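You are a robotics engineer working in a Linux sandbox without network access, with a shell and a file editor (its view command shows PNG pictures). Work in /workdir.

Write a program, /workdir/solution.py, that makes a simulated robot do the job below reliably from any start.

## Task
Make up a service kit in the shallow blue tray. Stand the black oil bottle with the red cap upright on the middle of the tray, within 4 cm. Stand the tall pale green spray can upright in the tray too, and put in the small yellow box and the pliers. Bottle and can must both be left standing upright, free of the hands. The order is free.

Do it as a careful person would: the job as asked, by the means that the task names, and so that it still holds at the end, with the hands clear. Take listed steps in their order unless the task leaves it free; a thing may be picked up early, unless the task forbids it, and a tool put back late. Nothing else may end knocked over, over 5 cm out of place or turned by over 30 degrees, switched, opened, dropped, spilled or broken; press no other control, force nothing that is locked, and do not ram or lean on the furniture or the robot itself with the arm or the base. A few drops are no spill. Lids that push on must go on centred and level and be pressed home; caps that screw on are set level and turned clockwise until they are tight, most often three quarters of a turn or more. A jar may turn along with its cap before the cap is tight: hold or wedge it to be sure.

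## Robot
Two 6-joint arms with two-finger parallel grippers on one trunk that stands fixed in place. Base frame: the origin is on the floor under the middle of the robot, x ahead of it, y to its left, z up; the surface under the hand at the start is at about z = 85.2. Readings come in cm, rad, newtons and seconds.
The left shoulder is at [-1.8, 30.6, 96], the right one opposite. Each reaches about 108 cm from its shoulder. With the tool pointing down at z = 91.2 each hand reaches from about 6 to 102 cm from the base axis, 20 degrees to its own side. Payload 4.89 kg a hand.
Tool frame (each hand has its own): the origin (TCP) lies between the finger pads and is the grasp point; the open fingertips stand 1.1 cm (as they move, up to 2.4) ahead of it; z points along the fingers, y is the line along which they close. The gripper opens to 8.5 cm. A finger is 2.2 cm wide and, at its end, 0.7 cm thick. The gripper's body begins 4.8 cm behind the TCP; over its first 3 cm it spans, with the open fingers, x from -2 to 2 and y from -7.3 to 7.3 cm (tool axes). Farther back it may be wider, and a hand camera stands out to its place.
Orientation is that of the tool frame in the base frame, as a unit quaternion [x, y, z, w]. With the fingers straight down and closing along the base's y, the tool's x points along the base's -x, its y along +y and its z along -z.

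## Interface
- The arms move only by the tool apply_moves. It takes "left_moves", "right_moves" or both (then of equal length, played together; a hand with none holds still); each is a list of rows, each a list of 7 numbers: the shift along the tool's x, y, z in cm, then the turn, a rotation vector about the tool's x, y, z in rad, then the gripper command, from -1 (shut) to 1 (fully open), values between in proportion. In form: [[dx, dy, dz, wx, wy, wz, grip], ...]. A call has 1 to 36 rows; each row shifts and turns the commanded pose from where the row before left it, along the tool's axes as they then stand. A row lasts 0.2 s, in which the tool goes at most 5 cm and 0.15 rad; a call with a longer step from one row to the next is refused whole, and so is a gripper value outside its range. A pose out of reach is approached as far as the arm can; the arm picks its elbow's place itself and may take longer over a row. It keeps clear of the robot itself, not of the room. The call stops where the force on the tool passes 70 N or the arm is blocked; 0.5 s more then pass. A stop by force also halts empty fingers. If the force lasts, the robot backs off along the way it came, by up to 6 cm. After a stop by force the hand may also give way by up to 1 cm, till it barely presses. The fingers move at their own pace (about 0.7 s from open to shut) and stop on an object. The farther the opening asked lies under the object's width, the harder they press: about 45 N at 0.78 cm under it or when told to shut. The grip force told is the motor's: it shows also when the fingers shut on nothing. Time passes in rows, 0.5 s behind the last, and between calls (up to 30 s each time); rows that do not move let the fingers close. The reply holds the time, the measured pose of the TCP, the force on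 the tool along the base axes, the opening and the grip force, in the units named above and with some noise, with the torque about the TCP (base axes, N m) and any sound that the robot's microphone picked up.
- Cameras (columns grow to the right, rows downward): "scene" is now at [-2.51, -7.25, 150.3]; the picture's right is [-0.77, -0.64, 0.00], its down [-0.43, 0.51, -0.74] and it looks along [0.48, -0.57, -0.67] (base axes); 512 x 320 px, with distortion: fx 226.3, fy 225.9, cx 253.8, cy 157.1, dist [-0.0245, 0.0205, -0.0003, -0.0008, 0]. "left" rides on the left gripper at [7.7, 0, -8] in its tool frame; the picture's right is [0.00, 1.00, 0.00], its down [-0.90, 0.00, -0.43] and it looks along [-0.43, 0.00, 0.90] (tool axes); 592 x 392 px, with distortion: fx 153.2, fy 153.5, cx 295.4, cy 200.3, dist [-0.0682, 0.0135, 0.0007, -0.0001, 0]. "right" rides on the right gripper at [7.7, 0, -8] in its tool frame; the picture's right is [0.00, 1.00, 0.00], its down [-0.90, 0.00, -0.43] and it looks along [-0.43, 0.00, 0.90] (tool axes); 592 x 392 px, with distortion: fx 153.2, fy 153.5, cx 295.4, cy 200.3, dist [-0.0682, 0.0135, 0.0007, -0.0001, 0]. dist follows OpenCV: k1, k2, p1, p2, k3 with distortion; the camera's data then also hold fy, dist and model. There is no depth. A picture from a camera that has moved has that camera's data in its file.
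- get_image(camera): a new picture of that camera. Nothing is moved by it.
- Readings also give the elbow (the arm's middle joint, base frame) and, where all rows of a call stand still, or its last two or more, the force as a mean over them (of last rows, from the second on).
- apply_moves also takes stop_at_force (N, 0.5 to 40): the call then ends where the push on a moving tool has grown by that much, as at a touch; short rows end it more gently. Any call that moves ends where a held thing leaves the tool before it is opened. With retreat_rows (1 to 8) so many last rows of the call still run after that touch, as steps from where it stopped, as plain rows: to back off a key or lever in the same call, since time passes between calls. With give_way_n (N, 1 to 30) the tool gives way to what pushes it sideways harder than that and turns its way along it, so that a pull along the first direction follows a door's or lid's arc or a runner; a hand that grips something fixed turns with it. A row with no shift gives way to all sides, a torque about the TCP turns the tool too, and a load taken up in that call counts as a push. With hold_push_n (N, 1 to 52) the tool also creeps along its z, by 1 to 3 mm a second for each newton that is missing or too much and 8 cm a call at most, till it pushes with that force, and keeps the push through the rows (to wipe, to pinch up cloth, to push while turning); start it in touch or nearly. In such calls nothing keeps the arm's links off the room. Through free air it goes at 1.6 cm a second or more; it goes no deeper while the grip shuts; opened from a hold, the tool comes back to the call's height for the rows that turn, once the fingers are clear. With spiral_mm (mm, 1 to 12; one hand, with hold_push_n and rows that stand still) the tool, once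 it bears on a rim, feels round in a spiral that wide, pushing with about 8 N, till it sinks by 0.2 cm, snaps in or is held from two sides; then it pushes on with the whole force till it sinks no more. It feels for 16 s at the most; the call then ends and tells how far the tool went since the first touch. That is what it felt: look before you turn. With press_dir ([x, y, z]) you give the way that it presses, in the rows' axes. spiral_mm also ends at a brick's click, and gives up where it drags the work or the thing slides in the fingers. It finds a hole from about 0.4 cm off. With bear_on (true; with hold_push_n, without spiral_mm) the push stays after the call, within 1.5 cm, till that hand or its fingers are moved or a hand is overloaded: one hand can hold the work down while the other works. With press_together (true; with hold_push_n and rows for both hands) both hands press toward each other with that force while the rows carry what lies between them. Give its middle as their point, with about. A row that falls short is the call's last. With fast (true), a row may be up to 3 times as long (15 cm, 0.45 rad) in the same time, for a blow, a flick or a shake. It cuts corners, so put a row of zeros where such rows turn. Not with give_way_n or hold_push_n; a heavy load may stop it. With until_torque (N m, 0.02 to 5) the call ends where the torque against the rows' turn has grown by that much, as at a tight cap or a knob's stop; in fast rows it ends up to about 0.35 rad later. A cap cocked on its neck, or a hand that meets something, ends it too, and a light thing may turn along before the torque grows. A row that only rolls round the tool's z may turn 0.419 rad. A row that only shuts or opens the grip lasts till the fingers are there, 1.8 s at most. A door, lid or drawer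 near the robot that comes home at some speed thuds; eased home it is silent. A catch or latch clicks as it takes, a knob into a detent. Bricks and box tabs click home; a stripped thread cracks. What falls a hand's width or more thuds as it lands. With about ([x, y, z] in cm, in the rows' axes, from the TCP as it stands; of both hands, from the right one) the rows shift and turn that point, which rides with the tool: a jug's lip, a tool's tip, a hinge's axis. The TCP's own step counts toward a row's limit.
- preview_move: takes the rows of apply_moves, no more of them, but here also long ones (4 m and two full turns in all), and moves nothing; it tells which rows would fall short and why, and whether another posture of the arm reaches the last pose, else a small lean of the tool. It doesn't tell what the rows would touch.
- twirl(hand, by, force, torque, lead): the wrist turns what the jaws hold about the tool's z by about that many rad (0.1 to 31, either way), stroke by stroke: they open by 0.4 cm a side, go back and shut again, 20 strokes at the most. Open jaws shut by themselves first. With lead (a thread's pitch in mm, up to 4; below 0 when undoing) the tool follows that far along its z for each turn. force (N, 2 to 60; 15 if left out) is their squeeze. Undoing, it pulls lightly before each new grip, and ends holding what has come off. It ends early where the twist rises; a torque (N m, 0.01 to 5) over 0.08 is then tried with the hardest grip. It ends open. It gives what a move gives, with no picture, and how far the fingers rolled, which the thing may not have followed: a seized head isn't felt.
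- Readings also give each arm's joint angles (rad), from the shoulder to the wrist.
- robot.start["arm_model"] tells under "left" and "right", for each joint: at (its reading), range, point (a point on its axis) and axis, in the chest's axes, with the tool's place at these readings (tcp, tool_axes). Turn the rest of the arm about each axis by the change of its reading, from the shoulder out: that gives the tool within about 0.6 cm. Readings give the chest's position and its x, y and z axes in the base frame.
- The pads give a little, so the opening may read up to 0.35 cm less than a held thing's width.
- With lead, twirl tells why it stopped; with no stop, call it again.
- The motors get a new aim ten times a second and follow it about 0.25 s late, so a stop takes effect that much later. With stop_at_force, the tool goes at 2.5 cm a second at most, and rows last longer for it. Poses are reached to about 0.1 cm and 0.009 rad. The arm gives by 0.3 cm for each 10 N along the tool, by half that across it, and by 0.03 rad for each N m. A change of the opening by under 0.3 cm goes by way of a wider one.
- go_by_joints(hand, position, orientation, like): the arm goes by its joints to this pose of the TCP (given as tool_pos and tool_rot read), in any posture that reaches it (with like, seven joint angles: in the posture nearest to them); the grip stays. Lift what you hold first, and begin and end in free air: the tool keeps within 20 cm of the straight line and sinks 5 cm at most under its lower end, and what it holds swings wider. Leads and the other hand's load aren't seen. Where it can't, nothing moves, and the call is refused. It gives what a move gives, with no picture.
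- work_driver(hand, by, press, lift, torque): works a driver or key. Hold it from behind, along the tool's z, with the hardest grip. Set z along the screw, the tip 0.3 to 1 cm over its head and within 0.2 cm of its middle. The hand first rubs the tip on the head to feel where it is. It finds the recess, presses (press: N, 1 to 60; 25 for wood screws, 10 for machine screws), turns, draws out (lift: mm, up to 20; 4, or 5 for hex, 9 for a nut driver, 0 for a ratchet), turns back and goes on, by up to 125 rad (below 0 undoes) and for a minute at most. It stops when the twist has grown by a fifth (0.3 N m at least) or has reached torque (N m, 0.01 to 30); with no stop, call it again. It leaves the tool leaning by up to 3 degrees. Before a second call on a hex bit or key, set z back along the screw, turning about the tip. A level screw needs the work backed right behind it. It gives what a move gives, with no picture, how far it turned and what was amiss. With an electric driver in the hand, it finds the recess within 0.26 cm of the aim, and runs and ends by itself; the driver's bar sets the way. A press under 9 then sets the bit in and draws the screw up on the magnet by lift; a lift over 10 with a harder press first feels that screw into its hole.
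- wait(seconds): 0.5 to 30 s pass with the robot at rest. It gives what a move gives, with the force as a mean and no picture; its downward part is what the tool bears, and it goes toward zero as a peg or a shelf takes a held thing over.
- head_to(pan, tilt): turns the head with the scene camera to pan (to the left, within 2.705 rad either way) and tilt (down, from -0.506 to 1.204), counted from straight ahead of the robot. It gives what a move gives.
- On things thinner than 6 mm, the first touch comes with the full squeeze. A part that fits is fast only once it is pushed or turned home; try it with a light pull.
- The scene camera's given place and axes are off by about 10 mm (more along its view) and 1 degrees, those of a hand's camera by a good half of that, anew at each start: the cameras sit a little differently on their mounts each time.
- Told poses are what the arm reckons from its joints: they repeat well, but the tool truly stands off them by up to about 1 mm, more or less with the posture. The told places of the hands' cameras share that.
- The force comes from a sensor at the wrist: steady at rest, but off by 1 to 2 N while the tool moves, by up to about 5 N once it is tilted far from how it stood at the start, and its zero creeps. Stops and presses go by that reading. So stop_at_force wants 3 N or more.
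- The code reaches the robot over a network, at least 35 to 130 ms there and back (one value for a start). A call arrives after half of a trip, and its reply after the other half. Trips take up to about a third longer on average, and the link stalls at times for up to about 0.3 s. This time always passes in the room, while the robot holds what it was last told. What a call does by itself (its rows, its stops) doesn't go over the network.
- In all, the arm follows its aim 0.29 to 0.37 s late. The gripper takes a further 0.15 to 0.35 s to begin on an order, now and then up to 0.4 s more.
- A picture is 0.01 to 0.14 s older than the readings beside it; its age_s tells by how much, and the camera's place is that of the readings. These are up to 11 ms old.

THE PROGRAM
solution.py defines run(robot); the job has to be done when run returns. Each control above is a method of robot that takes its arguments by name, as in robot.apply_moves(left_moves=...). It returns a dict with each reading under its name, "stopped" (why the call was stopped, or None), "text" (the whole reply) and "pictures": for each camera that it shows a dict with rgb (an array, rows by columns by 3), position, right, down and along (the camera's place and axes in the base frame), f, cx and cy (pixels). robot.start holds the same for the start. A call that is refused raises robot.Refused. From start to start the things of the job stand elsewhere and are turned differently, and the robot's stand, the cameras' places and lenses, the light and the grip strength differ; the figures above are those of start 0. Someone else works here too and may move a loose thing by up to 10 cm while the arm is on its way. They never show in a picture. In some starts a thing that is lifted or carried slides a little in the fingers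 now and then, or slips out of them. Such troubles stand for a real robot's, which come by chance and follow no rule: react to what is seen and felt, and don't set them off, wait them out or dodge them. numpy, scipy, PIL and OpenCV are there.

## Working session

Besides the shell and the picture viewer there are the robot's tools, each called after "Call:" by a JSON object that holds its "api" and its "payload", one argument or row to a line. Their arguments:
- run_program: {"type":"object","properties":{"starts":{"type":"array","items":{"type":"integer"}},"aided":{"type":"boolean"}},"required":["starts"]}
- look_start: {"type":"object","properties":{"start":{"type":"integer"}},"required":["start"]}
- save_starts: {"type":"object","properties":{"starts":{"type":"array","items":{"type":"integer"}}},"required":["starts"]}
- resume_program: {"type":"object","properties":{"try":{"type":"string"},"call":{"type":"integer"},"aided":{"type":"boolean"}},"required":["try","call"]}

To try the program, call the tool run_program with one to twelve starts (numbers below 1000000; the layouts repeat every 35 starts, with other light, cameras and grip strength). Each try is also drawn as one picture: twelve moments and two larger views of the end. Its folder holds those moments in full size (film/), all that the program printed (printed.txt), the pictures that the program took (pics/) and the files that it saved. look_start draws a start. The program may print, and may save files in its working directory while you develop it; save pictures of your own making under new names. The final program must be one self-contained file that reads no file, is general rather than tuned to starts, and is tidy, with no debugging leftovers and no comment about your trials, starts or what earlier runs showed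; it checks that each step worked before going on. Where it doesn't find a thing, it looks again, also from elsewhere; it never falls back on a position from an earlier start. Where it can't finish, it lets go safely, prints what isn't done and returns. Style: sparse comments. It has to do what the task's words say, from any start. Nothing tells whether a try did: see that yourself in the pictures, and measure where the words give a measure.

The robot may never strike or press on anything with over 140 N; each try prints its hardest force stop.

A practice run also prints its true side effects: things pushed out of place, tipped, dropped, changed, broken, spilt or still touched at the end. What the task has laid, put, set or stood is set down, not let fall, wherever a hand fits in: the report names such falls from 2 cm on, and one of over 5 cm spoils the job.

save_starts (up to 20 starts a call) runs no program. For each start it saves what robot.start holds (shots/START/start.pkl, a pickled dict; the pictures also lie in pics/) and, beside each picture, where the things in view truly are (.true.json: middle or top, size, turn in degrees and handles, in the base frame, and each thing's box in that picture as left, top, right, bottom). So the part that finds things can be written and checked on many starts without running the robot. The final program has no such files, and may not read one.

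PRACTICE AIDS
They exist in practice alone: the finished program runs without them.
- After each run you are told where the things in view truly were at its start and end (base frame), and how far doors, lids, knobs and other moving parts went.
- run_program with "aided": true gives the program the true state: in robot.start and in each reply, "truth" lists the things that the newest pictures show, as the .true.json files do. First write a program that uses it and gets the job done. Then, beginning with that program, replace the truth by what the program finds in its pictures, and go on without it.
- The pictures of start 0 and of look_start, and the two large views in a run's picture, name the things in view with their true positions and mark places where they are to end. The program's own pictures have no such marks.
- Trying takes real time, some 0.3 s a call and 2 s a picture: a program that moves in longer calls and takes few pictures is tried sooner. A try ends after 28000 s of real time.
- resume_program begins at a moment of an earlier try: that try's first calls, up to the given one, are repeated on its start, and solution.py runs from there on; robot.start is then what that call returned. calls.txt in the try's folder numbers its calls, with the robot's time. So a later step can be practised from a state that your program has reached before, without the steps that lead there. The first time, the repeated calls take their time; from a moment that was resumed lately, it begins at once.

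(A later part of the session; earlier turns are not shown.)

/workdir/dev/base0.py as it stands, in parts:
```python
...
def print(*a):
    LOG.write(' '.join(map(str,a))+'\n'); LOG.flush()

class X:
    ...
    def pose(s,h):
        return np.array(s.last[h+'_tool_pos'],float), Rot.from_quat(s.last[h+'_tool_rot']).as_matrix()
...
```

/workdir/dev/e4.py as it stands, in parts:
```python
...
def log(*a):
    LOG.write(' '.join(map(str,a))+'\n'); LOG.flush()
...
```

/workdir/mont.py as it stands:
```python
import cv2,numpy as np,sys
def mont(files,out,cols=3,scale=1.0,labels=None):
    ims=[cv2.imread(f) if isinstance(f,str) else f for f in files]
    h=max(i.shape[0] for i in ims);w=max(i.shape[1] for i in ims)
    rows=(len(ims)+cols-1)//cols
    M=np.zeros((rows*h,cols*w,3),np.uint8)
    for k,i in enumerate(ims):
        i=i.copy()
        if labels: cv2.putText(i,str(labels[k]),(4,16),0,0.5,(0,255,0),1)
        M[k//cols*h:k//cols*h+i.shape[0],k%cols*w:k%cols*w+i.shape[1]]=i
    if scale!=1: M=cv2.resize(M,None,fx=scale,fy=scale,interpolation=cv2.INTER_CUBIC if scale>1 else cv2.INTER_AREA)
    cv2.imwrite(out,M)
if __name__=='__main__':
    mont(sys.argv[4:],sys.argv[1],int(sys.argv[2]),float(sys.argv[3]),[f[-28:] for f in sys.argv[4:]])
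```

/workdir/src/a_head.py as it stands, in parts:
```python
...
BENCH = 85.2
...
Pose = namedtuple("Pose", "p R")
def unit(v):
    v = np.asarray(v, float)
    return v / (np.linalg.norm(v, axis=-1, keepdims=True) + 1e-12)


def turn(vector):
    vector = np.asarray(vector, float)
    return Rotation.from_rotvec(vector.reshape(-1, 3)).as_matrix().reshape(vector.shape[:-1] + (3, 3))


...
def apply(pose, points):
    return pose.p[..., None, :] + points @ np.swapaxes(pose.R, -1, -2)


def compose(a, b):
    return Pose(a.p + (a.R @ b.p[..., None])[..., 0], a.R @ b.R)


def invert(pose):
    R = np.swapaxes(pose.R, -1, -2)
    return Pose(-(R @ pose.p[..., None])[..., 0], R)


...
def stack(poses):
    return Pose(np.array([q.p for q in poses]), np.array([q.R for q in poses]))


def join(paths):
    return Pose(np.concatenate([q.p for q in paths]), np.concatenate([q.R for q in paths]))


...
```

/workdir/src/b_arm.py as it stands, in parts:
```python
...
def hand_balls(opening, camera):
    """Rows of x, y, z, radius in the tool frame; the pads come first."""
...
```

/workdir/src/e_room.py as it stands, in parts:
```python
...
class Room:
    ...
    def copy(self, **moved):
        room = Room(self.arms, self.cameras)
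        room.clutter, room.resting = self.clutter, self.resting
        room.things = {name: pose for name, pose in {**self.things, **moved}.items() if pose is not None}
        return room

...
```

Call:
{"api": "run_program", "payload": {
  "starts": [1,4,6,9,10,13,15,21,24,28,30,34],
  "aided": true
}}

```text
start 1: the program ran to its end; ended at 28 s after 17 calls; force stops 0; side effects: none; picture: runs/007_start1/film.png
truly, at the start (base frame, cm): motor oil bottle middle [50.0, -31.0, 96.3], turned 90.0 degrees; blue tray top [34.0, -53.3, 85.6], turned 92.0 degrees; parts cleaner can middle [66.4, -81.1, 95.7], turned -129.0 degrees; yellow spark plug box middle [33.0, -24.3, 89.4], turned -87.0 degrees; blue parts tray middle [34.0, -53.3, 87.1], turned 92.0 degrees; blue pliers middle [73.0, -55.0, 85.7], turned -180.0 degrees; lid middle [50.0, -31.0, 106.7], turned 90.0 degrees; sliding vice jaw middle [63.0, -24.3, 96.0], slid to 0.8 (shut 0.0, open 8.0); vice handle middle [61.6, -15.0, 86.3], turned to 576.0 degrees (shut 0.0, open 5760.0); oily rag middle [59.1, -51.2, 89.5], turned 130.0 degrees; spray button middle [66.4, -81.1, 107.6], slid to -0.0 (shut 0.0, open 0.3); pliers handle middle [71.4, -56.7, 85.7], turned to -0.0 degrees (shut 0.0, open 32.0)
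truly, at the end (base frame, cm): motor oil bottle middle [50.0, -31.0, 96.3], turned 90.0 degrees; blue tray top [34.0, -53.3, 85.6], turned 92.0 degrees; parts cleaner can middle [66.4, -81.1, 95.7], turned -129.0 degrees; yellow spark plug box middle [33.0, -24.3, 89.4], turned -87.0 degrees; blue parts tray middle [34.0, -53.3, 87.1], turned 92.0 degrees; blue pliers middle [73.0, -55.0, 85.7], turned -180.0 degrees; spray button middle [66.4, -81.1, 107.6], slid to -0.0 (shut 0.0, open 0.3); oily rag middle [59.1, -51.2, 89.5], turned 130.0 degrees; pliers handle middle [71.4, -56.7, 85.7], turned to -0.0 degrees (shut 0.0, open 32.0); lid middle [50.0, -31.0, 106.7], turned 90.0 degrees
truly, parts that move: sliding vice jaw slides from 0 (shut) to 80 (open) mm: 8 at the start, 8 to 8 on the way, 8 at the end; vice handle turns from 0 (shut) to 5760 (open) degrees: 576 at the start, 576 to 576 on the way, 576 at the end; spray button slides from 0 (shut) to 3 (open) mm: -0 at the start, -0 to -0 on the way, -0 at the end; pliers handle turns from 0 (shut) to 32 (open) degrees: -0 at the start, -0 to -0 on the way, -0 at the end

start 4: the program ran to its end; ended at 27 s after 17 calls; force stops 0; side effects: none; picture: runs/007_start4/film.png
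truly, at the start (base frame, cm): motor oil bottle middle [50.0, -36.0, 96.3], turned 90.0 degrees; blue tray top [34.0, -58.3, 85.6], turned 92.0 degrees; parts cleaner can middle [57.7, -80.2, 95.7], turned 98.0 degrees; yellow spark plug box middle [38.1, -30.4, 89.4], turned -22.0 degrees; blue parts tray middle [34.0, -58.3, 87.1], turned 92.0 degrees; blue pliers middle [73.0, -60.0, 85.7], turned -180.0 degrees; lid middle [50.0, -36.0, 106.7], turned 90.0 degrees; sliding vice jaw middle [63.0, -29.3, 96.0], slid to 0.8 (shut 0.0, open 8.0); oily rag middle [59.1, -56.2, 89.5], turned 130.0 degrees; spray button middle [57.7, -80.2, 107.6], slid to -0.0 (shut 0.0, open 0.3); vice handle middle [61.6, -20.0, 86.3], turned to 576.0 degrees (shut 0.0, open 5760.0)
truly, at the end (base frame, cm): motor oil bottle middle [50.0, -36.0, 96.3], turned 90.0 degrees; blue tray top [34.0, -58.3, 85.6], turned 92.0 degrees; parts cleaner can middle [57.7, -80.2, 95.7], turned 98.0 degrees; yellow spark plug box middle [38.1, -30.4, 89.4], turned -22.0 degrees; blue parts tray middle [34.0, -58.3, 87.1], turned 92.0 degrees; blue pliers middle [73.0, -60.0, 85.7], turned -180.0 degrees; spray button middle [57.7, -80.2, 107.6], slid to -0.0 (shut 0.0, open 0.3); lid middle [50.0, -36.0, 106.7], turned 90.0 degrees; oily rag middle [59.1, -56.2, 89.5], turned 130.0 degrees; pliers handle middle [71.4, -61.7, 85.7], turned to -0.0 degrees (shut 0.0, open 32.0)
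truly, parts that move: sliding vice jaw slides from 0 (shut) to 80 (open) mm: 8 at the start, 8 to 8 on the way, 8 at the end; spray button slides from 0 (shut) to 3 (open) mm: -0 at the start, -0 to -0 on the way, -0 at the end; vice handle turns from 0 (shut) to 5760 (open) degrees: 576 at the start, 576 to 576 on the way, 576 at the end; pliers handle turns from 0 (shut) to 32 (open) degrees: -0 at the start, -0 to -0 on the way, -0 at the end

start 6: the program ran to its end; ended at 30 s after 17 calls; force stops 0; side effects: none; picture: runs/007_start6/film.png
truly, at the start (base frame, cm): motor oil bottle middle [47.4, -29.3, 96.3], turned -155.0 degrees; blue tray top [30.0, -57.3, 85.6], turned 98.0 degrees; parts cleaner can middle [67.7, -74.3, 95.7], turned 1.0 degrees; yellow spark plug box middle [41.5, -20.2, 89.4], turned 128.0 degrees; blue parts tray middle [30.0, -57.3, 87.1], turned 98.0 degrees; blue pliers middle [67.7, -62.8, 85.7], turned -117.0 degrees; lid middle [47.4, -29.3, 106.7], turned -155.0 degrees; sliding vice jaw middle [63.0, -19.3, 96.0], slid to 0.8 (shut 0.0, open 8.0); oily rag middle [59.1, -46.2, 89.5], turned 130.0 degrees; vice handle middle [61.6, -10.0, 86.3], turned to 576.0 degrees (shut 0.0, open 5760.0); torn carton flap middle [89.7, -25.0, 90.9], turned 90.0 degrees
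truly, at the end (base frame, cm): motor oil bottle middle [47.4, -29.3, 96.3], turned -155.0 degrees; blue tray top [30.0, -57.3, 85.6], turned 98.0 degrees; parts cleaner can middle [67.7, -74.3, 95.7], turned 1.0 degrees; yellow spark plug box middle [41.5, -20.2, 89.4], turned 128.0 degrees; blue parts tray middle [30.0, -57.3, 87.1], turned 98.0 degrees; blue pliers middle [67.7, -62.8, 85.7], turned -117.0 degrees; spray button middle [67.7, -74.3, 107.6], slid to -0.0 (shut 0.0, open 0.3); oily rag middle [59.1, -46.2, 89.5], turned 130.0 degrees; pliers handle middle [68.5, -65.0, 85.7], turned to -0.0 degrees (shut 0.0, open 32.0); lid middle [47.4, -29.3, 106.7], turned -155.0 degrees
truly, parts that move: sliding vice jaw slides from 0 (shut) to 80 (open) mm: 8 at the start, 8 to 8 on the way, 8 at the end; vice handle turns from 0 (shut) to 5760 (open) degrees: 576 at the start, 576 to 576 on the way, 576 at the end; spray button slides from 0 (shut) to 3 (open) mm: -0 at the start, -0 to -0 on the way, -0 at the end; pliers handle turns from 0 (shut) to 32 (open) degrees: -0 at the start, -0 to -0 on the way, -0 at the end

start 9: the program ran to its end; ended at 30 s after 17 calls; force stops 0; side effects: none; picture: runs/007_start9/film.png
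truly, at the start (base frame, cm): motor oil bottle middle [34.4, -44.9, 96.3], turned -72.0 degrees; blue tray top [34.3, -74.7, 85.6], turned -88.0 degrees; parts cleaner can middle [55.1, -80.0, 95.7], turned 148.0 degrees; yellow spark plug box middle [32.0, -28.9, 89.4], turned -65.0 degrees; blue parts tray middle [34.3, -74.7, 87.1], turned -88.0 degrees; blue pliers middle [73.0, -60.0, 85.7], turned -180.0 degrees; lid middle [34.4, -44.9, 106.7], turned -72.0 degrees; sliding vice jaw middle [63.0, -29.3, 96.0], slid to 0.8 (shut 0.0, open 8.0); oily rag middle [59.1, -56.2, 89.5], turned 130.0 degrees; spray button middle [55.1, -80.0, 107.6], slid to -0.0 (shut 0.0, open 0.3); vice handle middle [61.6, -20.0, 86.3], turned to 576.0 degrees (shut 0.0, open 5760.0)
truly, at the end (base frame, cm): motor oil bottle middle [34.4, -44.9, 96.3], turned -72.0 degrees; blue tray top [34.3, -74.7, 85.6], turned -88.0 degrees; parts cleaner can middle [55.1, -80.0, 95.7], turned 148.0 degrees; yellow spark plug box middle [32.0, -28.9, 89.4], turned -65.0 degrees; blue parts tray middle [34.3, -74.7, 87.1], turned -88.0 degrees; blue pliers middle [73.0, -60.0, 85.7], turned -180.0 degrees; spray button middle [55.1, -80.0, 107.6], slid to -0.0 (shut 0.0, open 0.3); lid middle [34.4, -44.9, 106.7], turned -72.0 degrees; oily rag middle [59.1, -56.2, 89.5], turned 130.0 degrees; pliers handle middle [71.4, -61.7, 85.7], turned to -0.0 degrees (shut 0.0, open 32.0)
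truly, parts that move: sliding vice jaw slides from 0 (shut) to 80 (open) mm: 8 at the start, 8 to 8 on the way, 8 at the end; spray button slides from 0 (shut) to 3 (open) mm: -0 at the start, -0 to -0 on the way, -0 at the end; vice handle turns from 0 (shut) to 5760 (open) degrees: 576 at the start, 576 to 576 on the way, 576 at the end; pliers handle turns from 0 (shut) to 32 (open) degrees: -0 at the start, -0 to -0 on the way, -0 at the end

start 10: the program ran to its end; ended at 29 s after 17 calls; force stops 0; side effects: none; picture: runs/007_start10/film.png
truly, at the start (base frame, cm): motor oil bottle middle [47.6, -29.9, 96.3], turned 17.0 degrees; blue tray top [34.0, -58.3, 85.6], turned 92.0 degrees; parts cleaner can middle [60.6, -70.9, 95.7], turned -137.0 degrees; yellow spark plug box middle [35.3, -30.6, 89.4], turned -74.0 degrees; blue parts tray middle [34.0, -58.3, 87.1], turned 92.0 degrees; blue pliers middle [74.1, -79.0, 85.7], turned -5.0 degrees; lid middle [47.6, -29.9, 106.7], turned 17.0 degrees; spray button middle [60.6, -70.9, 107.6], slid to -0.0 (shut 0.0, open 0.3); sliding vice jaw middle [63.0, -29.3, 96.0], slid to 0.8 (shut 0.0, open 8.0); vice handle middle [61.6, -20.0, 86.3], turned to 576.0 degrees (shut 0.0, open 5760.0); oily rag middle [59.1, -56.2, 89.5], turned 130.0 degrees
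truly, at the end (base frame, cm): motor oil bottle middle [47.6, -29.9, 96.3], turned 17.0 degrees; blue tray top [34.0, -58.3, 85.6], turned 92.0 degrees; parts cleaner can middle [60.6, -70.9, 95.7], turned -137.0 degrees; yellow spark plug box middle [35.3, -30.6, 89.4], turned -74.0 degrees; blue parts tray middle [34.0, -58.3, 87.1], turned 92.0 degrees; blue pliers middle [74.1, -79.0, 85.7], turned -5.0 degrees; spray button middle [60.6, -70.9, 107.6], slid to -0.0 (shut 0.0, open 0.3); oily rag middle [59.1, -56.2, 89.5], turned 130.0 degrees; lid middle [47.6, -29.9, 106.7], turned 17.0 degrees; sliding vice jaw middle [63.0, -29.3, 96.0], slid to 0.8 (shut 0.0, open 8.0); pliers handle middle [75.8, -77.4, 85.7], turned to -0.0 degrees (shut 0.0, open 32.0)
truly, parts that move: spray button slides from 0 (shut) to 3 (open) mm: -0 at the start, -0 to -0 on the way, -0 at the end; sliding vice jaw slides from 0 (shut) to 80 (open) mm: 8 at the start, 8 to 8 on the way, 8 at the end; vice handle turns from 0 (shut) to 5760 (open) degrees: 576 at the start, 576 to 576 on the way, 576 at the end; pliers handle turns from 0 (shut) to 32 (open) degrees: -0 at the start, -0 to -0 on the way, -0 at the end

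start 13: the program ran to its end; ended at 30 s after 17 calls; force stops 0; side effects: none; picture: runs/007_start13/film.png
truly, at the start (base frame, cm): motor oil bottle middle [42.1, -26.7, 96.3], turned 176.0 degrees; blue tray top [34.0, -53.3, 85.6], turned 92.0 degrees; parts cleaner can middle [73.7, -67.3, 95.7], turned -173.0 degrees; yellow spark plug box middle [31.1, -29.5, 89.4], turned 149.0 degrees; blue parts tray middle [34.0, -53.3, 87.1], turned 92.0 degrees; blue pliers middle [73.0, -55.0, 85.7], turned -180.0 degrees; lid middle [42.1, -26.7, 106.7], turned 176.0 degrees; oily rag middle [59.1, -51.2, 89.5], turned 130.0 degrees; spray button middle [73.7, -67.3, 107.6], slid to -0.0 (shut 0.0, open 0.3); sliding vice jaw middle [63.0, -24.3, 96.0], slid to 0.8 (shut 0.0, open 8.0); pliers handle middle [71.4, -56.7, 85.7], turned to -0.0 degrees (shut 0.0, open 32.0); vice handle middle [61.6, -15.0, 86.3], turned to 576.0 degrees (shut 0.0, open 5760.0)
truly, at the end (base frame, cm): motor oil bottle middle [42.1, -26.7, 96.3], turned 176.0 degrees; blue tray top [34.0, -53.3, 85.6], turned 92.0 degrees; parts cleaner can middle [73.7, -67.3, 95.7], turned -173.0 degrees; yellow spark plug box middle [31.1, -29.5, 89.4], turned 149.0 degrees; blue parts tray middle [34.0, -53.3, 87.1], turned 92.0 degrees; blue pliers middle [73.0, -55.0, 85.7], turned -180.0 degrees; spray button middle [73.7, -67.3, 107.6], slid to -0.0 (shut 0.0, open 0.3); oily rag middle [59.1, -51.2, 89.5], turned 130.0 degrees; pliers handle middle [71.4, -56.7, 85.7], turned to -0.0 degrees (shut 0.0, open 32.0); lid middle [42.1, -26.7, 106.7], turned 176.0 degrees; sliding vice jaw middle [63.0, -24.3, 96.0], slid to 0.8 (shut 0.0, open 8.0)
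truly, parts that move: spray button slides from 0 (shut) to 3 (open) mm: -0 at the start, -0 to -0 on the way, -0 at the end; sliding vice jaw slides from 0 (shut) to 80 (open) mm: 8 at the start, 8 to 8 on the way, 8 at the end; pliers handle turns from 0 (shut) to 32 (open) degrees: -0 at the start, -0 to -0 on the way, -0 at the end; vice handle turns from 0 (shut) to 5760 (open) degrees: 576 at the start, 576 to 576 on the way, 576 at the end

start 15: the program ran to its end; ended at 28 s after 17 calls; force stops 0; side effects: none; picture: runs/007_start15/film.png
truly, at the start (base frame, cm): motor oil bottle middle [61.4, 13.6, 96.3], turned -80.0 degrees; blue tray top [89.8, -2.5, 85.6], turned 178.0 degrees; parts cleaner can middle [107.9, 38.3, 95.7], turned 116.0 degrees; yellow spark plug box middle [65.6, -1.4, 89.4], turned 105.0 degrees; blue parts tray middle [89.8, -2.5, 87.1], turned 178.0 degrees; lid middle [61.4, 13.6, 106.7], turned -80.0 degrees; sliding vice jaw middle [59.3, 28.0, 96.0], slid to 0.8 (shut 0.0, open 8.0); vice handle middle [50.0, 26.6, 86.3], turned to 576.0 degrees (shut 0.0, open 5760.0); torn carton flap middle [65.0, 54.7, 90.9], turned -180.0 degrees; oily rag middle [86.2, 24.1, 89.5], turned -140.0 degrees
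truly, at the end (base frame, cm): motor oil bottle middle [61.4, 13.6, 96.3], turned -80.0 degrees; blue tray top [89.8, -2.5, 85.6], turned 178.0 degrees; parts cleaner can middle [107.9, 38.3, 95.7], turned 116.0 degrees; yellow spark plug box middle [65.6, -1.4, 89.4], turned 105.0 degrees; blue parts tray middle [89.8, -2.5, 87.1], turned 178.0 degrees; blue pliers middle [90.0, 38.0, 85.7], turned -90.0 degrees; spray button middle [107.9, 38.3, 107.6], slid to -0.0 (shut 0.0, open 0.3); lid middle [61.4, 13.6, 106.7], turned -80.0 degrees; oily rag middle [86.2, 24.1, 89.5], turned -140.0 degrees; sliding vice jaw middle [59.3, 28.0, 96.0], slid to 0.8 (shut 0.0, open 8.0); pliers handle middle [91.7, 36.4, 85.7], turned to -0.0 degrees (shut 0.0, open 32.0)
truly, parts that move: sliding vice jaw slides from 0 (shut) to 80 (open) mm: 8 at the start, 8 to 8 on the way, 8 at the end; vice handle turns from 0 (shut) to 5760 (open) degrees: 576 at the start, 576 to 576 on the way, 576 at the end; spray button slides from 0 (shut) to 3 (open) mm: -0 at the start, -0 to -0 on the way, -0 at the end; pliers handle turns from 0 (shut) to 32 (open) degrees: -0 at the start, -0 to -0 on the way, -0 at the end

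start 21: the program ran to its end; ended at 28 s after 17 calls; force stops 0; side effects: none; picture: runs/007_start21/film.png
truly, at the start (base frame, cm): motor oil bottle middle [47.7, -25.7, 96.3], turned 6.0 degrees; blue tray top [34.0, -53.3, 85.6], turned 92.0 degrees; parts cleaner can middle [74.4, -52.8, 95.7], turned -151.0 degrees; yellow spark plug box middle [22.2, -28.4, 89.4], turned 162.0 degrees; blue parts tray middle [34.0, -53.3, 87.1], turned 92.0 degrees; blue pliers middle [70.7, -71.3, 85.7], turned -25.0 degrees; lid middle [47.7, -25.7, 106.7], turned 6.0 degrees; sliding vice jaw middle [63.0, -24.3, 96.0], slid to 0.8 (shut 0.0, open 8.0); vice handle middle [61.6, -15.0, 86.3], turned to 576.0 degrees (shut 0.0, open 5760.0); oily rag middle [59.1, -51.2, 89.5], turned 130.0 degrees; spray button middle [74.4, -52.8, 107.6], slid to -0.0 (shut 0.0, open 0.3)
truly, at the end (base frame, cm): motor oil bottle middle [47.7, -25.7, 96.3], turned 6.0 degrees; blue tray top [34.0, -53.3, 85.6], turned 92.0 degrees; parts cleaner can middle [74.4, -52.8, 95.7], turned -151.0 degrees; yellow spark plug box middle [22.2, -28.4, 89.4], turned 162.0 degrees; blue parts tray middle [34.0, -53.3, 87.1], turned 92.0 degrees; blue pliers middle [70.7, -71.3, 85.7], turned -25.0 degrees; spray button middle [74.4, -52.8, 107.6], slid to -0.0 (shut 0.0, open 0.3); lid middle [47.7, -25.7, 106.7], turned 6.0 degrees; sliding vice jaw middle [63.0, -24.3, 96.0], slid to 0.8 (shut 0.0, open 8.0); oily rag middle [59.1, -51.2, 89.5], turned 130.0 degrees
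truly, parts that move: sliding vice jaw slides from 0 (shut) to 80 (open) mm: 8 at the start, 8 to 8 on the way, 8 at the end; vice handle turns from 0 (shut) to 5760 (open) degrees: 576 at the start, 576 to 576 on the way, 576 at the end; spray button slides from 0 (shut) to 3 (open) mm: -0 at the start, -0 to -0 on the way, -0 at the end; pliers handle turns from 0 (shut) to 32 (open) degrees: -0 at the start, -0 to -0 on the way, -0 at the end

start 24: the program ran to its end; ended at 31 s after 17 calls; force stops 0; side effects: none; picture: runs/007_start24/film.png
truly, at the start (base frame, cm): motor oil bottle middle [66.0, 25.0, 96.3], turned 180.0 degrees; blue tray top [84.6, 7.5, 85.6], turned -178.0 degrees; parts cleaner can middle [100.6, 36.9, 95.7], turned -153.0 degrees; yellow spark plug box middle [58.8, 4.0, 89.4], turned -103.0 degrees; blue parts tray middle [84.6, 7.5, 87.1], turned -178.0 degrees; blue pliers middle [90.0, 48.0, 85.7], turned -90.0 degrees; lid middle [66.0, 25.0, 106.7], turned 180.0 degrees; sliding vice jaw middle [59.3, 38.0, 96.0], slid to 0.8 (shut 0.0, open 8.0); vice handle middle [50.0, 36.6, 86.3], turned to 576.0 degrees (shut 0.0, open 5760.0); torn carton flap middle [65.0, 64.7, 90.9], turned 180.0 degrees
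truly, at the end (base frame, cm): motor oil bottle middle [66.0, 25.0, 96.3], turned 180.0 degrees; blue tray top [84.6, 7.5, 85.6], turned -178.0 degrees; parts cleaner can middle [100.6, 36.9, 95.7], turned -153.0 degrees; yellow spark plug box middle [58.8, 4.0, 89.4], turned -103.0 degrees; blue parts tray middle [84.6, 7.5, 87.1], turned -178.0 degrees; blue pliers middle [90.0, 48.0, 85.7], turned -90.0 degrees; spray button middle [100.6, 36.9, 107.6], slid to -0.0 (shut 0.0, open 0.3); lid middle [66.0, 25.0, 106.7], turned 180.0 degrees; oily rag middle [86.2, 34.1, 89.5], turned -140.0 degrees; sliding vice jaw middle [59.3, 38.0, 96.0], slid to 0.8 (shut 0.0, open 8.0); pliers handle middle [91.8, 46.4, 85.7], turned to -0.0 degrees (shut 0.0, open 32.0)
truly, parts that move: sliding vice jaw slides from 0 (shut) to 80 (open) mm: 8 at the start, 8 to 8 on the way, 8 at the end; vice handle turns from 0 (shut) to 5760 (open) degrees: 576 at the start, 576 to 576 on the way, 576 at the end; spray button slides from 0 (shut) to 3 (open) mm: -0 at the start, -0 to -0 on the way, -0 at the end; pliers handle turns from 0 (shut) to 32 (open) degrees: -0 at the start, -0 to -0 on the way, -0 at the end

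start 28: the program ran to its end; ended at 25 s after 17 calls; force stops 0; side effects: none; picture: runs/007_start28/film.png
truly, at the start (base frame, cm): motor oil bottle middle [44.7, -37.3, 96.3], turned 53.0 degrees; blue tray top [33.1, -70.3, 85.6], turned 79.0 degrees; parts cleaner can middle [69.6, -82.5, 95.7], turned 26.0 degrees; yellow spark plug box middle [22.0, -33.2, 89.4], turned 54.0 degrees; blue parts tray middle [33.1, -70.3, 87.1], turned 79.0 degrees; blue pliers middle [74.0, -63.6, 85.7], turned -8.0 degrees; lid middle [44.7, -37.3, 106.7], turned 53.0 degrees; sliding vice jaw middle [63.0, -29.3, 96.0], slid to 0.8 (shut 0.0, open 8.0); oily rag middle [59.1, -56.2, 89.5], turned 130.0 degrees; vice handle middle [61.6, -20.0, 86.3], turned to 576.0 degrees (shut 0.0, open 5760.0)
truly, at the end (base frame, cm): motor oil bottle middle [44.7, -37.3, 96.3], turned 53.0 degrees; blue tray top [33.1, -70.3, 85.6], turned 79.0 degrees; parts cleaner can middle [69.6, -82.5, 95.7], turned 26.0 degrees; yellow spark plug box middle [22.0, -33.2, 89.4], turned 54.0 degrees; blue parts tray middle [33.1, -70.3, 87.1], turned 79.0 degrees; blue pliers middle [74.0, -63.6, 85.7], turned -8.0 degrees; spray button middle [69.6, -82.5, 107.6], slid to -0.0 (shut 0.0, open 0.3); lid middle [44.7, -37.3, 106.7], turned 53.0 degrees; oily rag middle [59.1, -56.2, 89.5], turned 130.0 degrees; sliding vice jaw middle [63.0, -29.3, 96.0], slid to 0.8 (shut 0.0, open 8.0); pliers handle middle [75.8, -62.1, 85.7], turned to -0.0 degrees (shut 0.0, open 32.0)
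truly, parts that move: sliding vice jaw slides from 0 (shut) to 80 (open) mm: 8 at the start, 8 to 8 on the way, 8 at the end; vice handle turns from 0 (shut) to 5760 (open) degrees: 576 at the start, 576 to 576 on the way, 576 at the end; spray button slides from 0 (shut) to 3 (open) mm: -0 at the start, -0 to -0 on the way, -0 at the end; pliers handle turns from 0 (shut) to 32 (open) degrees: -0 at the start, -0 to -0 on the way, -0 at the end

start 30: the program ran to its end; ended at 35 s after 13 calls; force stops 0; side effects: none; picture: runs/007_start30/film.png
truly, at the start (base frame, cm): motor oil bottle middle [50.0, -31.0, 96.3], turned 90.0 degrees; blue tray top [31.5, -68.4, 85.6], turned -83.0 degrees; parts cleaner can middle [57.7, -73.5, 95.7], turned 21.0 degrees; yellow spark plug box middle [24.0, -23.8, 89.4], turned -2.0 degrees; blue parts tray middle [31.5, -68.4, 87.1], turned -83.0 degrees; blue pliers middle [71.0, -69.7, 85.7], turned 179.0 degrees; spray button middle [57.7, -73.5, 107.6], slid to -0.0 (shut 0.0, open 0.3); lid middle [50.0, -31.0, 106.7], turned 90.0 degrees; oily rag middle [59.1, -51.2, 89.5], turned 130.0 degrees; sliding vice jaw middle [63.0, -24.3, 96.0], slid to 0.8 (shut 0.0, open 8.0); vice handle middle [61.6, -15.0, 86.3], turned to 576.0 degrees (shut 0.0, open 5760.0); pliers handle middle [69.4, -71.4, 85.7], turned to -0.0 degrees (shut 0.0, open 32.0)
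truly, at the end (base frame, cm): motor oil bottle middle [50.0, -31.0, 96.3], turned 90.0 degrees; blue tray top [31.5, -68.4, 85.6], turned -83.0 degrees; parts cleaner can middle [57.7, -73.5, 95.7], turned 21.0 degrees; yellow spark plug box middle [24.0, -23.8, 89.4], turned -2.0 degrees; blue parts tray middle [31.5, -68.4, 87.1], turned -83.0 degrees; blue pliers middle [71.0, -69.7, 85.7], turned 179.0 degrees; spray button middle [57.7, -73.5, 107.6], slid to -0.0 (shut 0.0, open 0.3); lid middle [50.0, -31.0, 106.7], turned 90.0 degrees; oily rag middle [59.1, -51.2, 89.5], turned 130.0 degrees; pliers handle middle [69.4, -71.4, 85.7], turned to -0.0 degrees (shut 0.0, open 32.0); sliding vice jaw middle [63.0, -24.3, 96.0], slid to 0.8 (shut 0.0, open 8.0)
truly, parts that move: spray button slides from 0 (shut) to 3 (open) mm: -0 at the start, -0 to -0 on the way, -0 at the end; sliding vice jaw slides from 0 (shut) to 80 (open) mm: 8 at the start, 8 to 8 on the way, 8 at the end; vice handle turns from 0 (shut) to 5760 (open) degrees: 576 at the start, 576 to 576 on the way, 576 at the end; pliers handle turns from 0 (shut) to 32 (open) degrees: -0 at the start, -0 to -0 on the way, -0 at the end

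start 34: the program ran to its end; ended at 27 s after 17 calls; force stops 0; side effects: none; picture: runs/007_start34/film.png
truly, at the start (base frame, cm): motor oil bottle middle [44.1, -28.2, 96.3], turned -53.0 degrees; blue tray top [29.4, -58.1, 85.6], turned 87.0 degrees; parts cleaner can middle [57.4, -75.5, 95.7], turned 158.0 degrees; yellow spark plug box middle [34.3, -26.2, 89.4], turned 112.0 degrees; blue parts tray middle [29.4, -58.1, 87.1], turned 87.0 degrees; blue pliers middle [70.4, -76.7, 85.7], turned -46.0 degrees; lid middle [44.1, -28.2, 106.7], turned -53.0 degrees; oily rag middle [59.1, -51.2, 89.5], turned 130.0 degrees; sliding vice jaw middle [63.0, -24.3, 96.0], slid to 0.8 (shut 0.0, open 8.0); vice handle middle [61.6, -15.0, 86.3], turned to 576.0 degrees (shut 0.0, open 5760.0)
truly, at the end (base frame, cm): motor oil bottle middle [44.1, -28.2, 96.3], turned -53.0 degrees; blue tray top [29.4, -58.1, 85.6], turned 87.0 degrees; parts cleaner can middle [57.4, -75.5, 95.7], turned 158.0 degrees; yellow spark plug box middle [34.3, -26.2, 89.4], turned 112.0 degrees; blue parts tray middle [29.4, -58.1, 87.1], turned 87.0 degrees; blue pliers middle [70.4, -76.7, 85.7], turned -46.0 degrees; spray button middle [57.4, -75.5, 107.6], slid to -0.0 (shut 0.0, open 0.3); oily rag middle [59.1, -51.2, 89.5], turned 130.0 degrees; lid middle [44.1, -28.2, 106.7], turned -53.0 degrees; pliers handle middle [72.8, -76.6, 85.7], turned to -0.0 degrees (shut 0.0, open 32.0)
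truly, parts that move: sliding vice jaw slides from 0 (shut) to 80 (open) mm: 8 at the start, 8 to 8 on the way, 8 at the end; vice handle turns from 0 (shut) to 5760 (open) degrees: 576 at the start, 576 to 576 on the way, 576 at the end; spray button slides from 0 (shut) to 3 (open) mm: -0 at the start, -0 to -0 on the way, -0 at the end; pliers handle turns from 0 (shut) to 32 (open) degrees: -0 at the start, -0 to -0 on the way, -0 at the end
```

```bash
cd /workdir; cat > dev/data.py <<'E'
import pickle,glob,numpy as np
def load(s,run='007'):
    return pickle.load(open(f'/workdir/runs/{run}_start{s}/shots.pkl','rb'))
SET=[1,4,6,9,10,13,15,21,24,28,30,34]
def truth(D):
    T={t['name']:t for t in D['start']['truth']}
    for s in D['shots']:
        for t in s['truth'] or []: T[t['name']]=t
    return T
E
python3 - <<'E'
import sys; sys.path.insert(0,'dev')
from data import *
from mont import mont
ims=[];lab=[]
for s in SET:
    D=load(s); k=3 if s not in(15,24) else 3
    ims.append(D['shots'][min(k,len(D['shots'])-1)]['rgb'][:300,:,::-1]); lab.append(s)
    t=D['shots'][0]; p,R=t['tool']; A=np.array([t['right'],t['down'],t['along']]).T
    print(s,len(D['shots']),np.round(R.T@(t['position']-p),2),np.round(R.T@t['along'],2),t['f'],t['cx'],t['cy'],t['dist'],t['rgb'].shape,t['model'])
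mont(ims,'v/a.png',3,1,lab)
E
```

```text
1 7 [ 7.61  0.03 -8.  ] [-0.43 -0.    0.9 ] 153.2 295.4 200.3 [-0.0682  0.0135  0.0007 -0.0001  0.    ] (392, 592, 3) radial
4 7 [ 7.67 -0.09 -8.01] [-0.43  0.    0.9 ] 153.2 295.4 200.3 [-0.0682  0.0135  0.0007 -0.0001  0.    ] (392, 592, 3) radial
6 7 [ 7.78  0.08 -8.05] [-0.43 -0.    0.9 ] 153.2 295.4 200.3 [-0.0682  0.0135  0.0007 -0.0001  0.    ] (392, 592, 3) radial
9 7 [ 7.68 -0.1  -8.  ] [-0.43  0.    0.9 ] 153.2 295.4 200.3 [-0.0682  0.0135  0.0007 -0.0001  0.    ] (392, 592, 3) radial
10 7 [ 7.63 -0.07 -8.  ] [-0.43 -0.    0.9 ] 153.2 295.4 200.3 [-0.0682  0.0135  0.0007 -0.0001  0.    ] (392, 592, 3) radial
13 7 [ 7.57 -0.05 -8.03] [-0.43 -0.    0.9 ] 153.2 295.4 200.3 [-0.0682  0.0135  0.0007 -0.0001  0.    ] (392, 592, 3) radial
15 7 [ 7.67 -0.   -7.89] [-0.43 -0.    0.9 ] 153.2 295.4 200.3 [-0.0682  0.0135  0.0007 -0.0001  0.    ] (392, 592, 3) radial
21 7 [ 7.75  0.08 -8.05] [-0.43 -0.    0.9 ] 153.2 295.4 200.3 [-0.0682  0.0135  0.0007 -0.0001  0.    ] (392, 592, 3) radial
24 7 [ 7.64  0.04 -7.83] [-0.43 -0.    0.9 ] 153.2 295.4 200.3 [-0.0682  0.0135  0.0007 -0.0001  0.    ] (392, 592, 3) radial
28 7 [ 7.76 -0.03 -7.99] [-0.43  0.    0.9 ] 153.2 295.4 200.3 [-0.0682  0.0135  0.0007 -0.0001  0.    ] (392, 592, 3) radial
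30 5 [ 7.7   0.07 -8.03] [-0.43  0.    0.9 ] 153.2 295.4 200.3 [-0.0682  0.0135  0.0007 -0.0001  0.    ] (392, 592, 3) radial
34 7 [ 7.72  0.08 -8.02] [-0.43 -0.    0.9 ] 153.2 295.4 200.3 [-0.0682  0.0135  0.0007 -0.0001  0.    ] (392, 592, 3) radial
```

View /workdir/v/a.png

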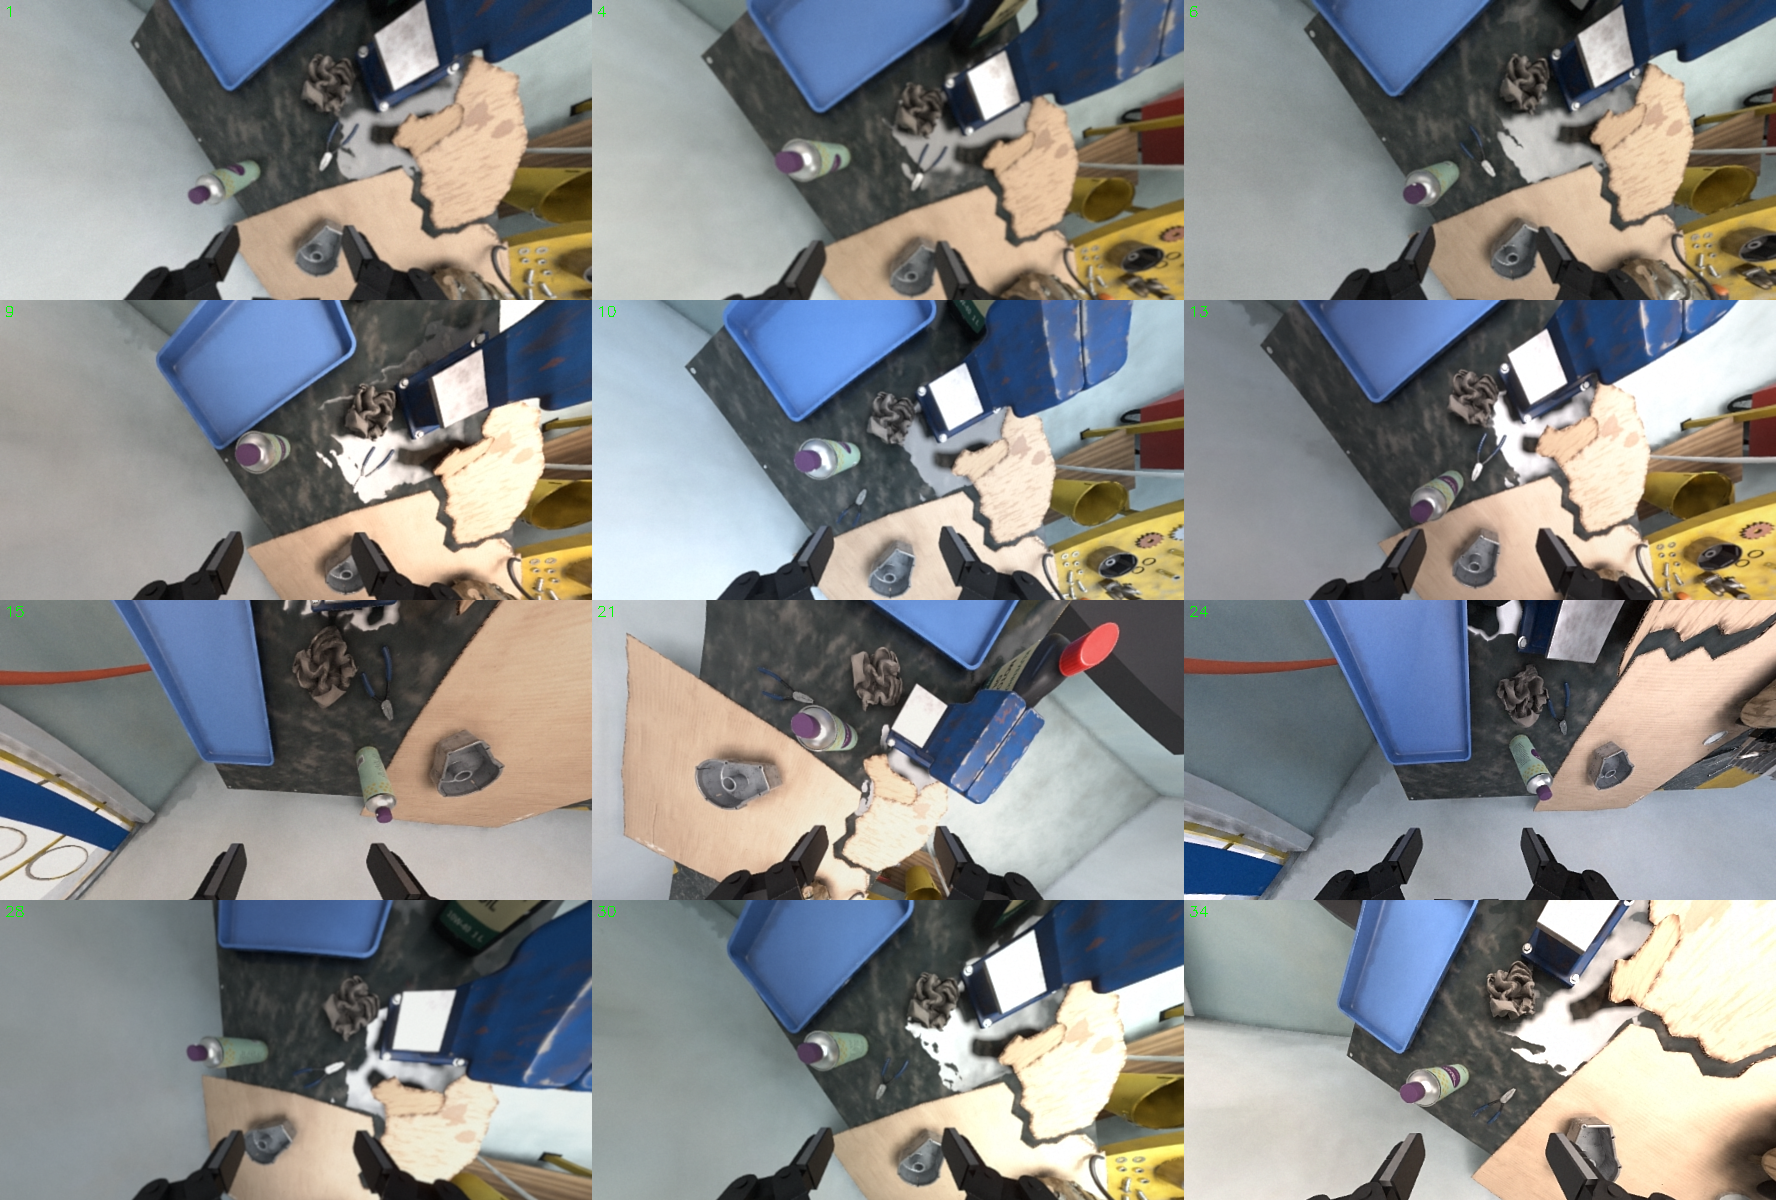

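```bash
cd /workdir && cat > src/c_camera.py <<'E'

# ---------------------------------------------------------------- cameras

class Camera:
    """A camera's told place on its hand, and the correction found for it."""

    def __init__(self, picture, tool=None):
        self.fix = np.zeros(6)
        self.calibrated = False
        self.mount = None if tool is None else compose(invert(tool), told_pose(picture))
        self.matrix = np.array([[picture["f"], 0, picture["cx"]], [0, picture["fy"], picture["cy"]], [0, 0, 1.0]])
        self.dist = np.array(picture["dist"], float)
        rows, columns = picture["rgb"].shape[:2]
        self.rays = self.unproject(np.dstack(np.meshgrid(np.arange(columns), np.arange(rows))))

    def unproject(self, pixels):
        pixels = np.asarray(pixels, float)
        flat = cv2.undistortPointsIter(pixels.reshape(-1, 1, 2), self.matrix, self.dist, None, None, (3, 40, 1e-7))
        return np.concatenate([flat.reshape(pixels.shape), np.ones(pixels.shape[:-1] + (1,))], -1)

    def project(self, local):
        depth = np.maximum(local[..., 2], 0.05 * np.linalg.norm(local, axis=-1) + 1e-6)
        x, y = local[..., 0] / depth, local[..., 1] / depth
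        k1, k2, p1, p2, k3 = self.dist
        r2 = x * x + y * y
        k = 1 + r2 * (k1 + r2 * (k2 + r2 * k3))
        u, v = x * k + 2 * p1 * x * y + p2 * (r2 + 2 * x * x), y * k + p1 * (r2 + 2 * y * y) + 2 * p2 * x * y
        return np.clip(np.stack([u, v], -1) * np.diag(self.matrix)[:2] + self.matrix[:2, 2], -9999, 9999)

    def correction(self, fix=None):
        fix = self.fix if fix is None else fix
        return Pose(fix[:3], turn(fix[3:]))


def told_pose(picture):
    R = np.array([picture["right"], picture["down"], picture["along"]], float).T
    return Pose(np.array(picture["position"], float), Rotation.from_matrix(R).as_matrix())


class View:
    def __init__(self, camera, picture, opening=None):
        self.camera, self.opening = camera, opening
        self.rgb = np.ascontiguousarray(picture["rgb"])
        self.told = told_pose(picture)
        self.colours = colour_masks(self.rgb)
        self.update()

    def update(self):
        self.pose = compose(self.told, self.camera.correction())
        self.free = np.ones(self.rgb.shape[:2], bool)
        if self.camera.mount is not None:
            self.tool = compose(self.told, invert(self.camera.mount))
            balls = hand_balls(self.opening, self.camera.mount.p)[:-2]
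            self.free = ~self.covered(apply(self.tool, balls[:, :3]), balls[:, 3] + (0.2 if self.camera.calibrated else 0.8))

    def local(self, points):
        return (points - self.pose.p) @ self.pose.R

    def project(self, points):
        return self.camera.project(self.local(points))

    def on_level(self, pixels, z):
        rays = self.camera.unproject(pixels) @ self.pose.R.T
        return self.pose.p + rays * ((z - self.pose.p[2]) / np.minimum(rays[..., 2], -1e-3))[..., None]

    def covered(self, points, radii):
        """The pixels that show any of these balls."""
        rays, mask = unit(self.camera.rays[::2, ::2]), False
        for middle, radius in zip(self.local(points), radii):
            far = np.linalg.norm(middle)
            if far > radius:
                mask = mask | (rays @ middle > np.sqrt(far ** 2 - radius ** 2))
        return cv2.resize(np.uint8(mask), self.rgb.shape[1::-1], interpolation=cv2.INTER_NEAREST) > 0

    def sample(self, image, points):
        """The image's values at these points, and whether they are in sight."""
        at = np.atleast_3d(self.project(points).reshape(points.shape[0], -1, 2)).astype(np.float32)
        values = cv2.remap(image, at, None, cv2.INTER_LINEAR, borderMode=cv2.BORDER_REPLICATE)
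        seen = cv2.remap(self.free.view(np.uint8), at, None, cv2.INTER_NEAREST) > 0
        return values.reshape(points.shape[:-1] + image.shape[2:]), seen.reshape(points.shape[:-1])

    def silhouette(self, points):
        """The pixels within the convex outline of these points."""
        mask = np.zeros(self.rgb.shape[:2], np.uint8)
        local = self.local(points)
        local = local[local[:, 2] > 0.2 * np.linalg.norm(local, axis=1)]
        if len(local) > 2:
            hull = cv2.convexHull(np.float32(local[:, :2] / local[:, 2:]))[:, 0]
            edge = np.linspace(hull, np.roll(hull, -1, 0), 8, axis=1).reshape(-1, 2)
            cv2.fillPoly(mask, [np.int32(self.camera.project(np.c_[edge, np.ones(len(edge))]) * 8)], 1, shift=3)
        return mask > 0


def level_grid(middle, half, step, z):
    a = np.arange(-half, half, step)
    return np.stack(np.meshgrid(middle[0] + a, middle[1] + a, [z], indexing="ij"), -1)[:, :, 0]


def log_grey(view):
    return np.log(cv2.GaussianBlur(view.rgb.astype(np.float32).mean(2), (0, 0), 0.6) + 12)


def matched_pixels(views, middle, step=0.25):
    """Corners matched between each pair of views, after laying the views onto the bench."""
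    grid = level_grid(middle, 50, step, BENCH + 0.5)
    flat = []
    for view in views:
        image, seen = view.sample(log_grey(view), grid)
        image = np.uint8(np.clip(128 + 150 * (image - cv2.GaussianBlur(image, (0, 0), 6)), 0, 255))
        steep = unit(view.pose.p - grid)[..., 2] > 0.5
        flat.append((image, cv2.erode(np.uint8(seen & steep), np.ones((21, 21)))))
    flow = dict(winSize=(21, 21), maxLevel=2, criteria=(3, 30, 0.01))
    for i, j in itertools.combinations(range(len(views)), 2):
        (a, free_a), (b, free_b) = flat[i], flat[j]
        corners = cv2.goodFeaturesToTrack(a, 150, 0.01, 9, mask=free_a & free_b, blockSize=9)
        if corners is None:
            continue
        there, found, _ = cv2.calcOpticalFlowPyrLK(a, b, corners, None, **flow)
        back, _, _ = cv2.calcOpticalFlowPyrLK(b, a, there, None, **flow)
        good = (found[:, 0] > 0) & (np.linalg.norm(back - corners, axis=2)[:, 0] < 0.4)
        for k in np.flatnonzero(good):
            patches = [cv2.getRectSubPix(image, (17, 17), tuple(map(float, at[k, 0]))) for image, at in ((a, corners), (b, there))]
            good[k] = cv2.matchTemplate(*patches, cv2.TM_CCOEFF_NORMED)[0, 0] > 0.8
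        if good.sum() > 3:
            yield i, j, *(views[n].local(grid[0, 0] + np.c_[at[good, 0, ::-1] * step, np.zeros(good.sum())])
                          for n, at in ((i, corners), (j, there)))


def calibrate(camera, views, middle):
    """Finds how the camera truly sits on the hand, from views with the hand turned in different ways."""
    for _ in range(2):
        pairs = [(i, j, unit(a), unit(b)) for i, j, a, b in matched_pixels(views, middle)]
        if sum(len(pair[2]) for pair in pairs) < 60:
            return

        def misses(fix):
            poses = [compose(view.told, camera.correction(fix)) for view in views]
            out = [fix / [0.4, 0.4, 0.8, 0.008, 0.008, 0.008] * 0.3]
            for i, j, a, b in pairs:
                a, b, apart = a @ poses[i].R.T, b @ poses[j].R.T, poses[j].p - poses[i].p
                out.append((np.cross(a, b) @ apart) / (np.linalg.norm(np.cross(unit(a + b), apart), axis=1) + 1) / 0.002)
                on_bench = [pose.p + ray * ((BENCH + 0.1 - pose.p[2]) / ray[:, 2:]) for pose, ray in ((poses[i], a), (poses[j], b))]
                out.append((on_bench[0] - on_bench[1]) @ unit(apart * [1, 1, 0]) / 0.2)
            return np.concatenate(out)

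        for scale in (4.0, 1.0):
            camera.fix = optimize.least_squares(misses, camera.fix, loss="cauchy", f_scale=scale, x_scale="jac").x
        camera.calibrated = True
        for view in views:
            view.update()

E
cat > dev/lib.py <<'E'
import sys,types,glob,os
sys.path[:0]=['/workdir','/workdir/dev']
def build(skip=()):
    return ''.join(open(f).read() for f in sorted(glob.glob('/workdir/src/[a-z]_*.py')) if os.path.basename(f)[0] not in skip)
open('/workdir/tmp/built.py','w').write(build())
sys.path.insert(0,'/workdir/tmp')
import built as S
from data import *
import numpy as np,cv2,time,pickle
from mont import mont
from scipy.spatial.transform import Rotation
def tool_of(d,h): return S.Pose(np.array(d[h+'_tool_pos'],float),Rotation.from_quat(d[h+'_tool_rot']).as_matrix())
def views_of(D,fix=None):
    h=D['shots'][0]['cam']; cam=S.Camera(D['start']['pictures'][h],tool_of(D['start'],h))
    if fix is not None: cam.fix=fix; cam.calibrated=True
    V=[S.View(cam,p,8.5) for p in [D['start']['pictures'][h]]+D['shots']]
    T=truth(D); mid=np.mean([T[n]['centre'] for n in('motor oil bottle','parts cleaner can','parts cleaner can','blue parts tray')],0)
    return cam,V,T,mid
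def dots(view,box,s,pts,gam=.7):
    x0,y0,x1,y1=box
    im=cv2.resize(np.ascontiguousarray(view.rgb[y0:y1,x0:x1,::-1]),None,fx=s,fy=s,interpolation=cv2.INTER_CUBIC)
    im=(255*(im/255.)**gam).astype(np.uint8)
    for P,c in pts:
        for u in view.project(np.array(P,float)):
            cv2.circle(im,(int((u[0]-x0+.5)*s),int((u[1]-y0+.5)*s)),1,c,-1)
    return im
E
echo "
def colour_masks(rgb): return {}
" > src/d_find.py
cat > dev/t_cal.py <<'E'
from lib import *
ims=[];F={}
for s in SET:
    D=load(s); cam,V,T,mid=views_of(D)
    t=time.time(); S.calibrate(cam,V,mid); f=cam.fix.copy(); F[s]=f; dt=time.time()-t
    n=sum(len(p[2]) for p in S.matched_pixels(V,mid))
    cam.fix=np.zeros(6); [v.update() for v in V]; S.calibrate(cam,V[::2],mid); f2=cam.fix.copy()
    cam.fix=f; [v.update() for v in V]
    print(s,n,'%.1fs'%dt,np.round(f[:3],2),np.round(np.degrees(f[3:]),2),'half:',np.round(f2[:3]-f[:3],2),np.round(np.degrees(f2[3:]-f[3:]),2))
    v=V[1]; P=[(x,sg*y,z) for x in(-1.1,1.1) for sg in(-1,1) for y in(4.25,4.95) for z in(1.1,-2.65)]
    ims.append(dots(v,(160,200,440,310),2,[(S.apply(v.tool,np.array(P)),(0,0,255))]))
pickle.dump(F,open('/workdir/tmp/fix.pkl','wb'))
mont(ims,'/workdir/v/a.png',3,1,SET)
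E
cd dev; python3 t_cal.py
```

```text
1 1526 1.7s [ 0.59  0.36 -1.02] [ 0.03 -0.15 -0.26] half: [ 0.04 -0.01  0.03] [ 0.01 -0.04  0.01]
4 841 1.4s [ 0.75 -0.81 -0.05] [-0.04 -0.03 -0.18] half: [ 0.    0.19 -0.11] [ 0.1   0.02 -0.04]
6 1304 1.4s [-0.37  0.06 -1.  ] [-0.1  -0.42 -0.05] half: [ 0.07 -0.12 -0.04] [-0.13 -0.03 -0.08]
9 417 1.2s [-0.01 -0.33  0.04] [-0.14 -0.38 -0.25] half: [ 0.01  0.33 -0.04] [0.14 0.38 0.25]
10 725 1.3s [ 0.19  0.29 -0.44] [ 0.39  0.28 -0.17] half: [ 0.02  0.17 -0.1 ] [ 0.09 -0.03  0.03]
13 1055 1.5s [-0.1   0.34  0.09] [0.41 0.24 0.28] half: [ 0.07 -0.   -0.04] [-0.02 -0.07  0.  ]
15 1120 1.7s [-0.63 -0.54  0.97] [-0.43 -0.08 -0.33] half: [-0.03 -0.13  0.28] [ 0.07 -0.12  0.28]
21 963 2.0s [ 0.58  0.28 -0.49] [-0.35  0.1  -0.3 ] half: [ 0.06 -0.    0.06] [ 0.03 -0.05 -0.03]
24 1048 1.9s [ 0.68 -0.23 -1.38] [-0.52  0.43  0.13] half: [ 0.09 -0.12 -0.05] [-0.11 -0.1   0.04]
28 1669 2.4s [-0.16  0.16 -0.21] [ 0.39 -0.14 -0.19] half: [ 0.04 -0.03 -0.03] [-0.05  0.01 -0.07]
30 564 1.2s [ 0.11  0.06 -0.06] [-0.09 -0.21 -0.08] half: [ 0.05  0.2  -0.06] [ 0.12 -0.09  0.07]
34 1171 2.2s [-0.35  0.08  1.11] [-0.05  0.21 -0.02] half: [ 0.04  0.03 -0.02] [ 0.01 -0.06  0.06]
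```

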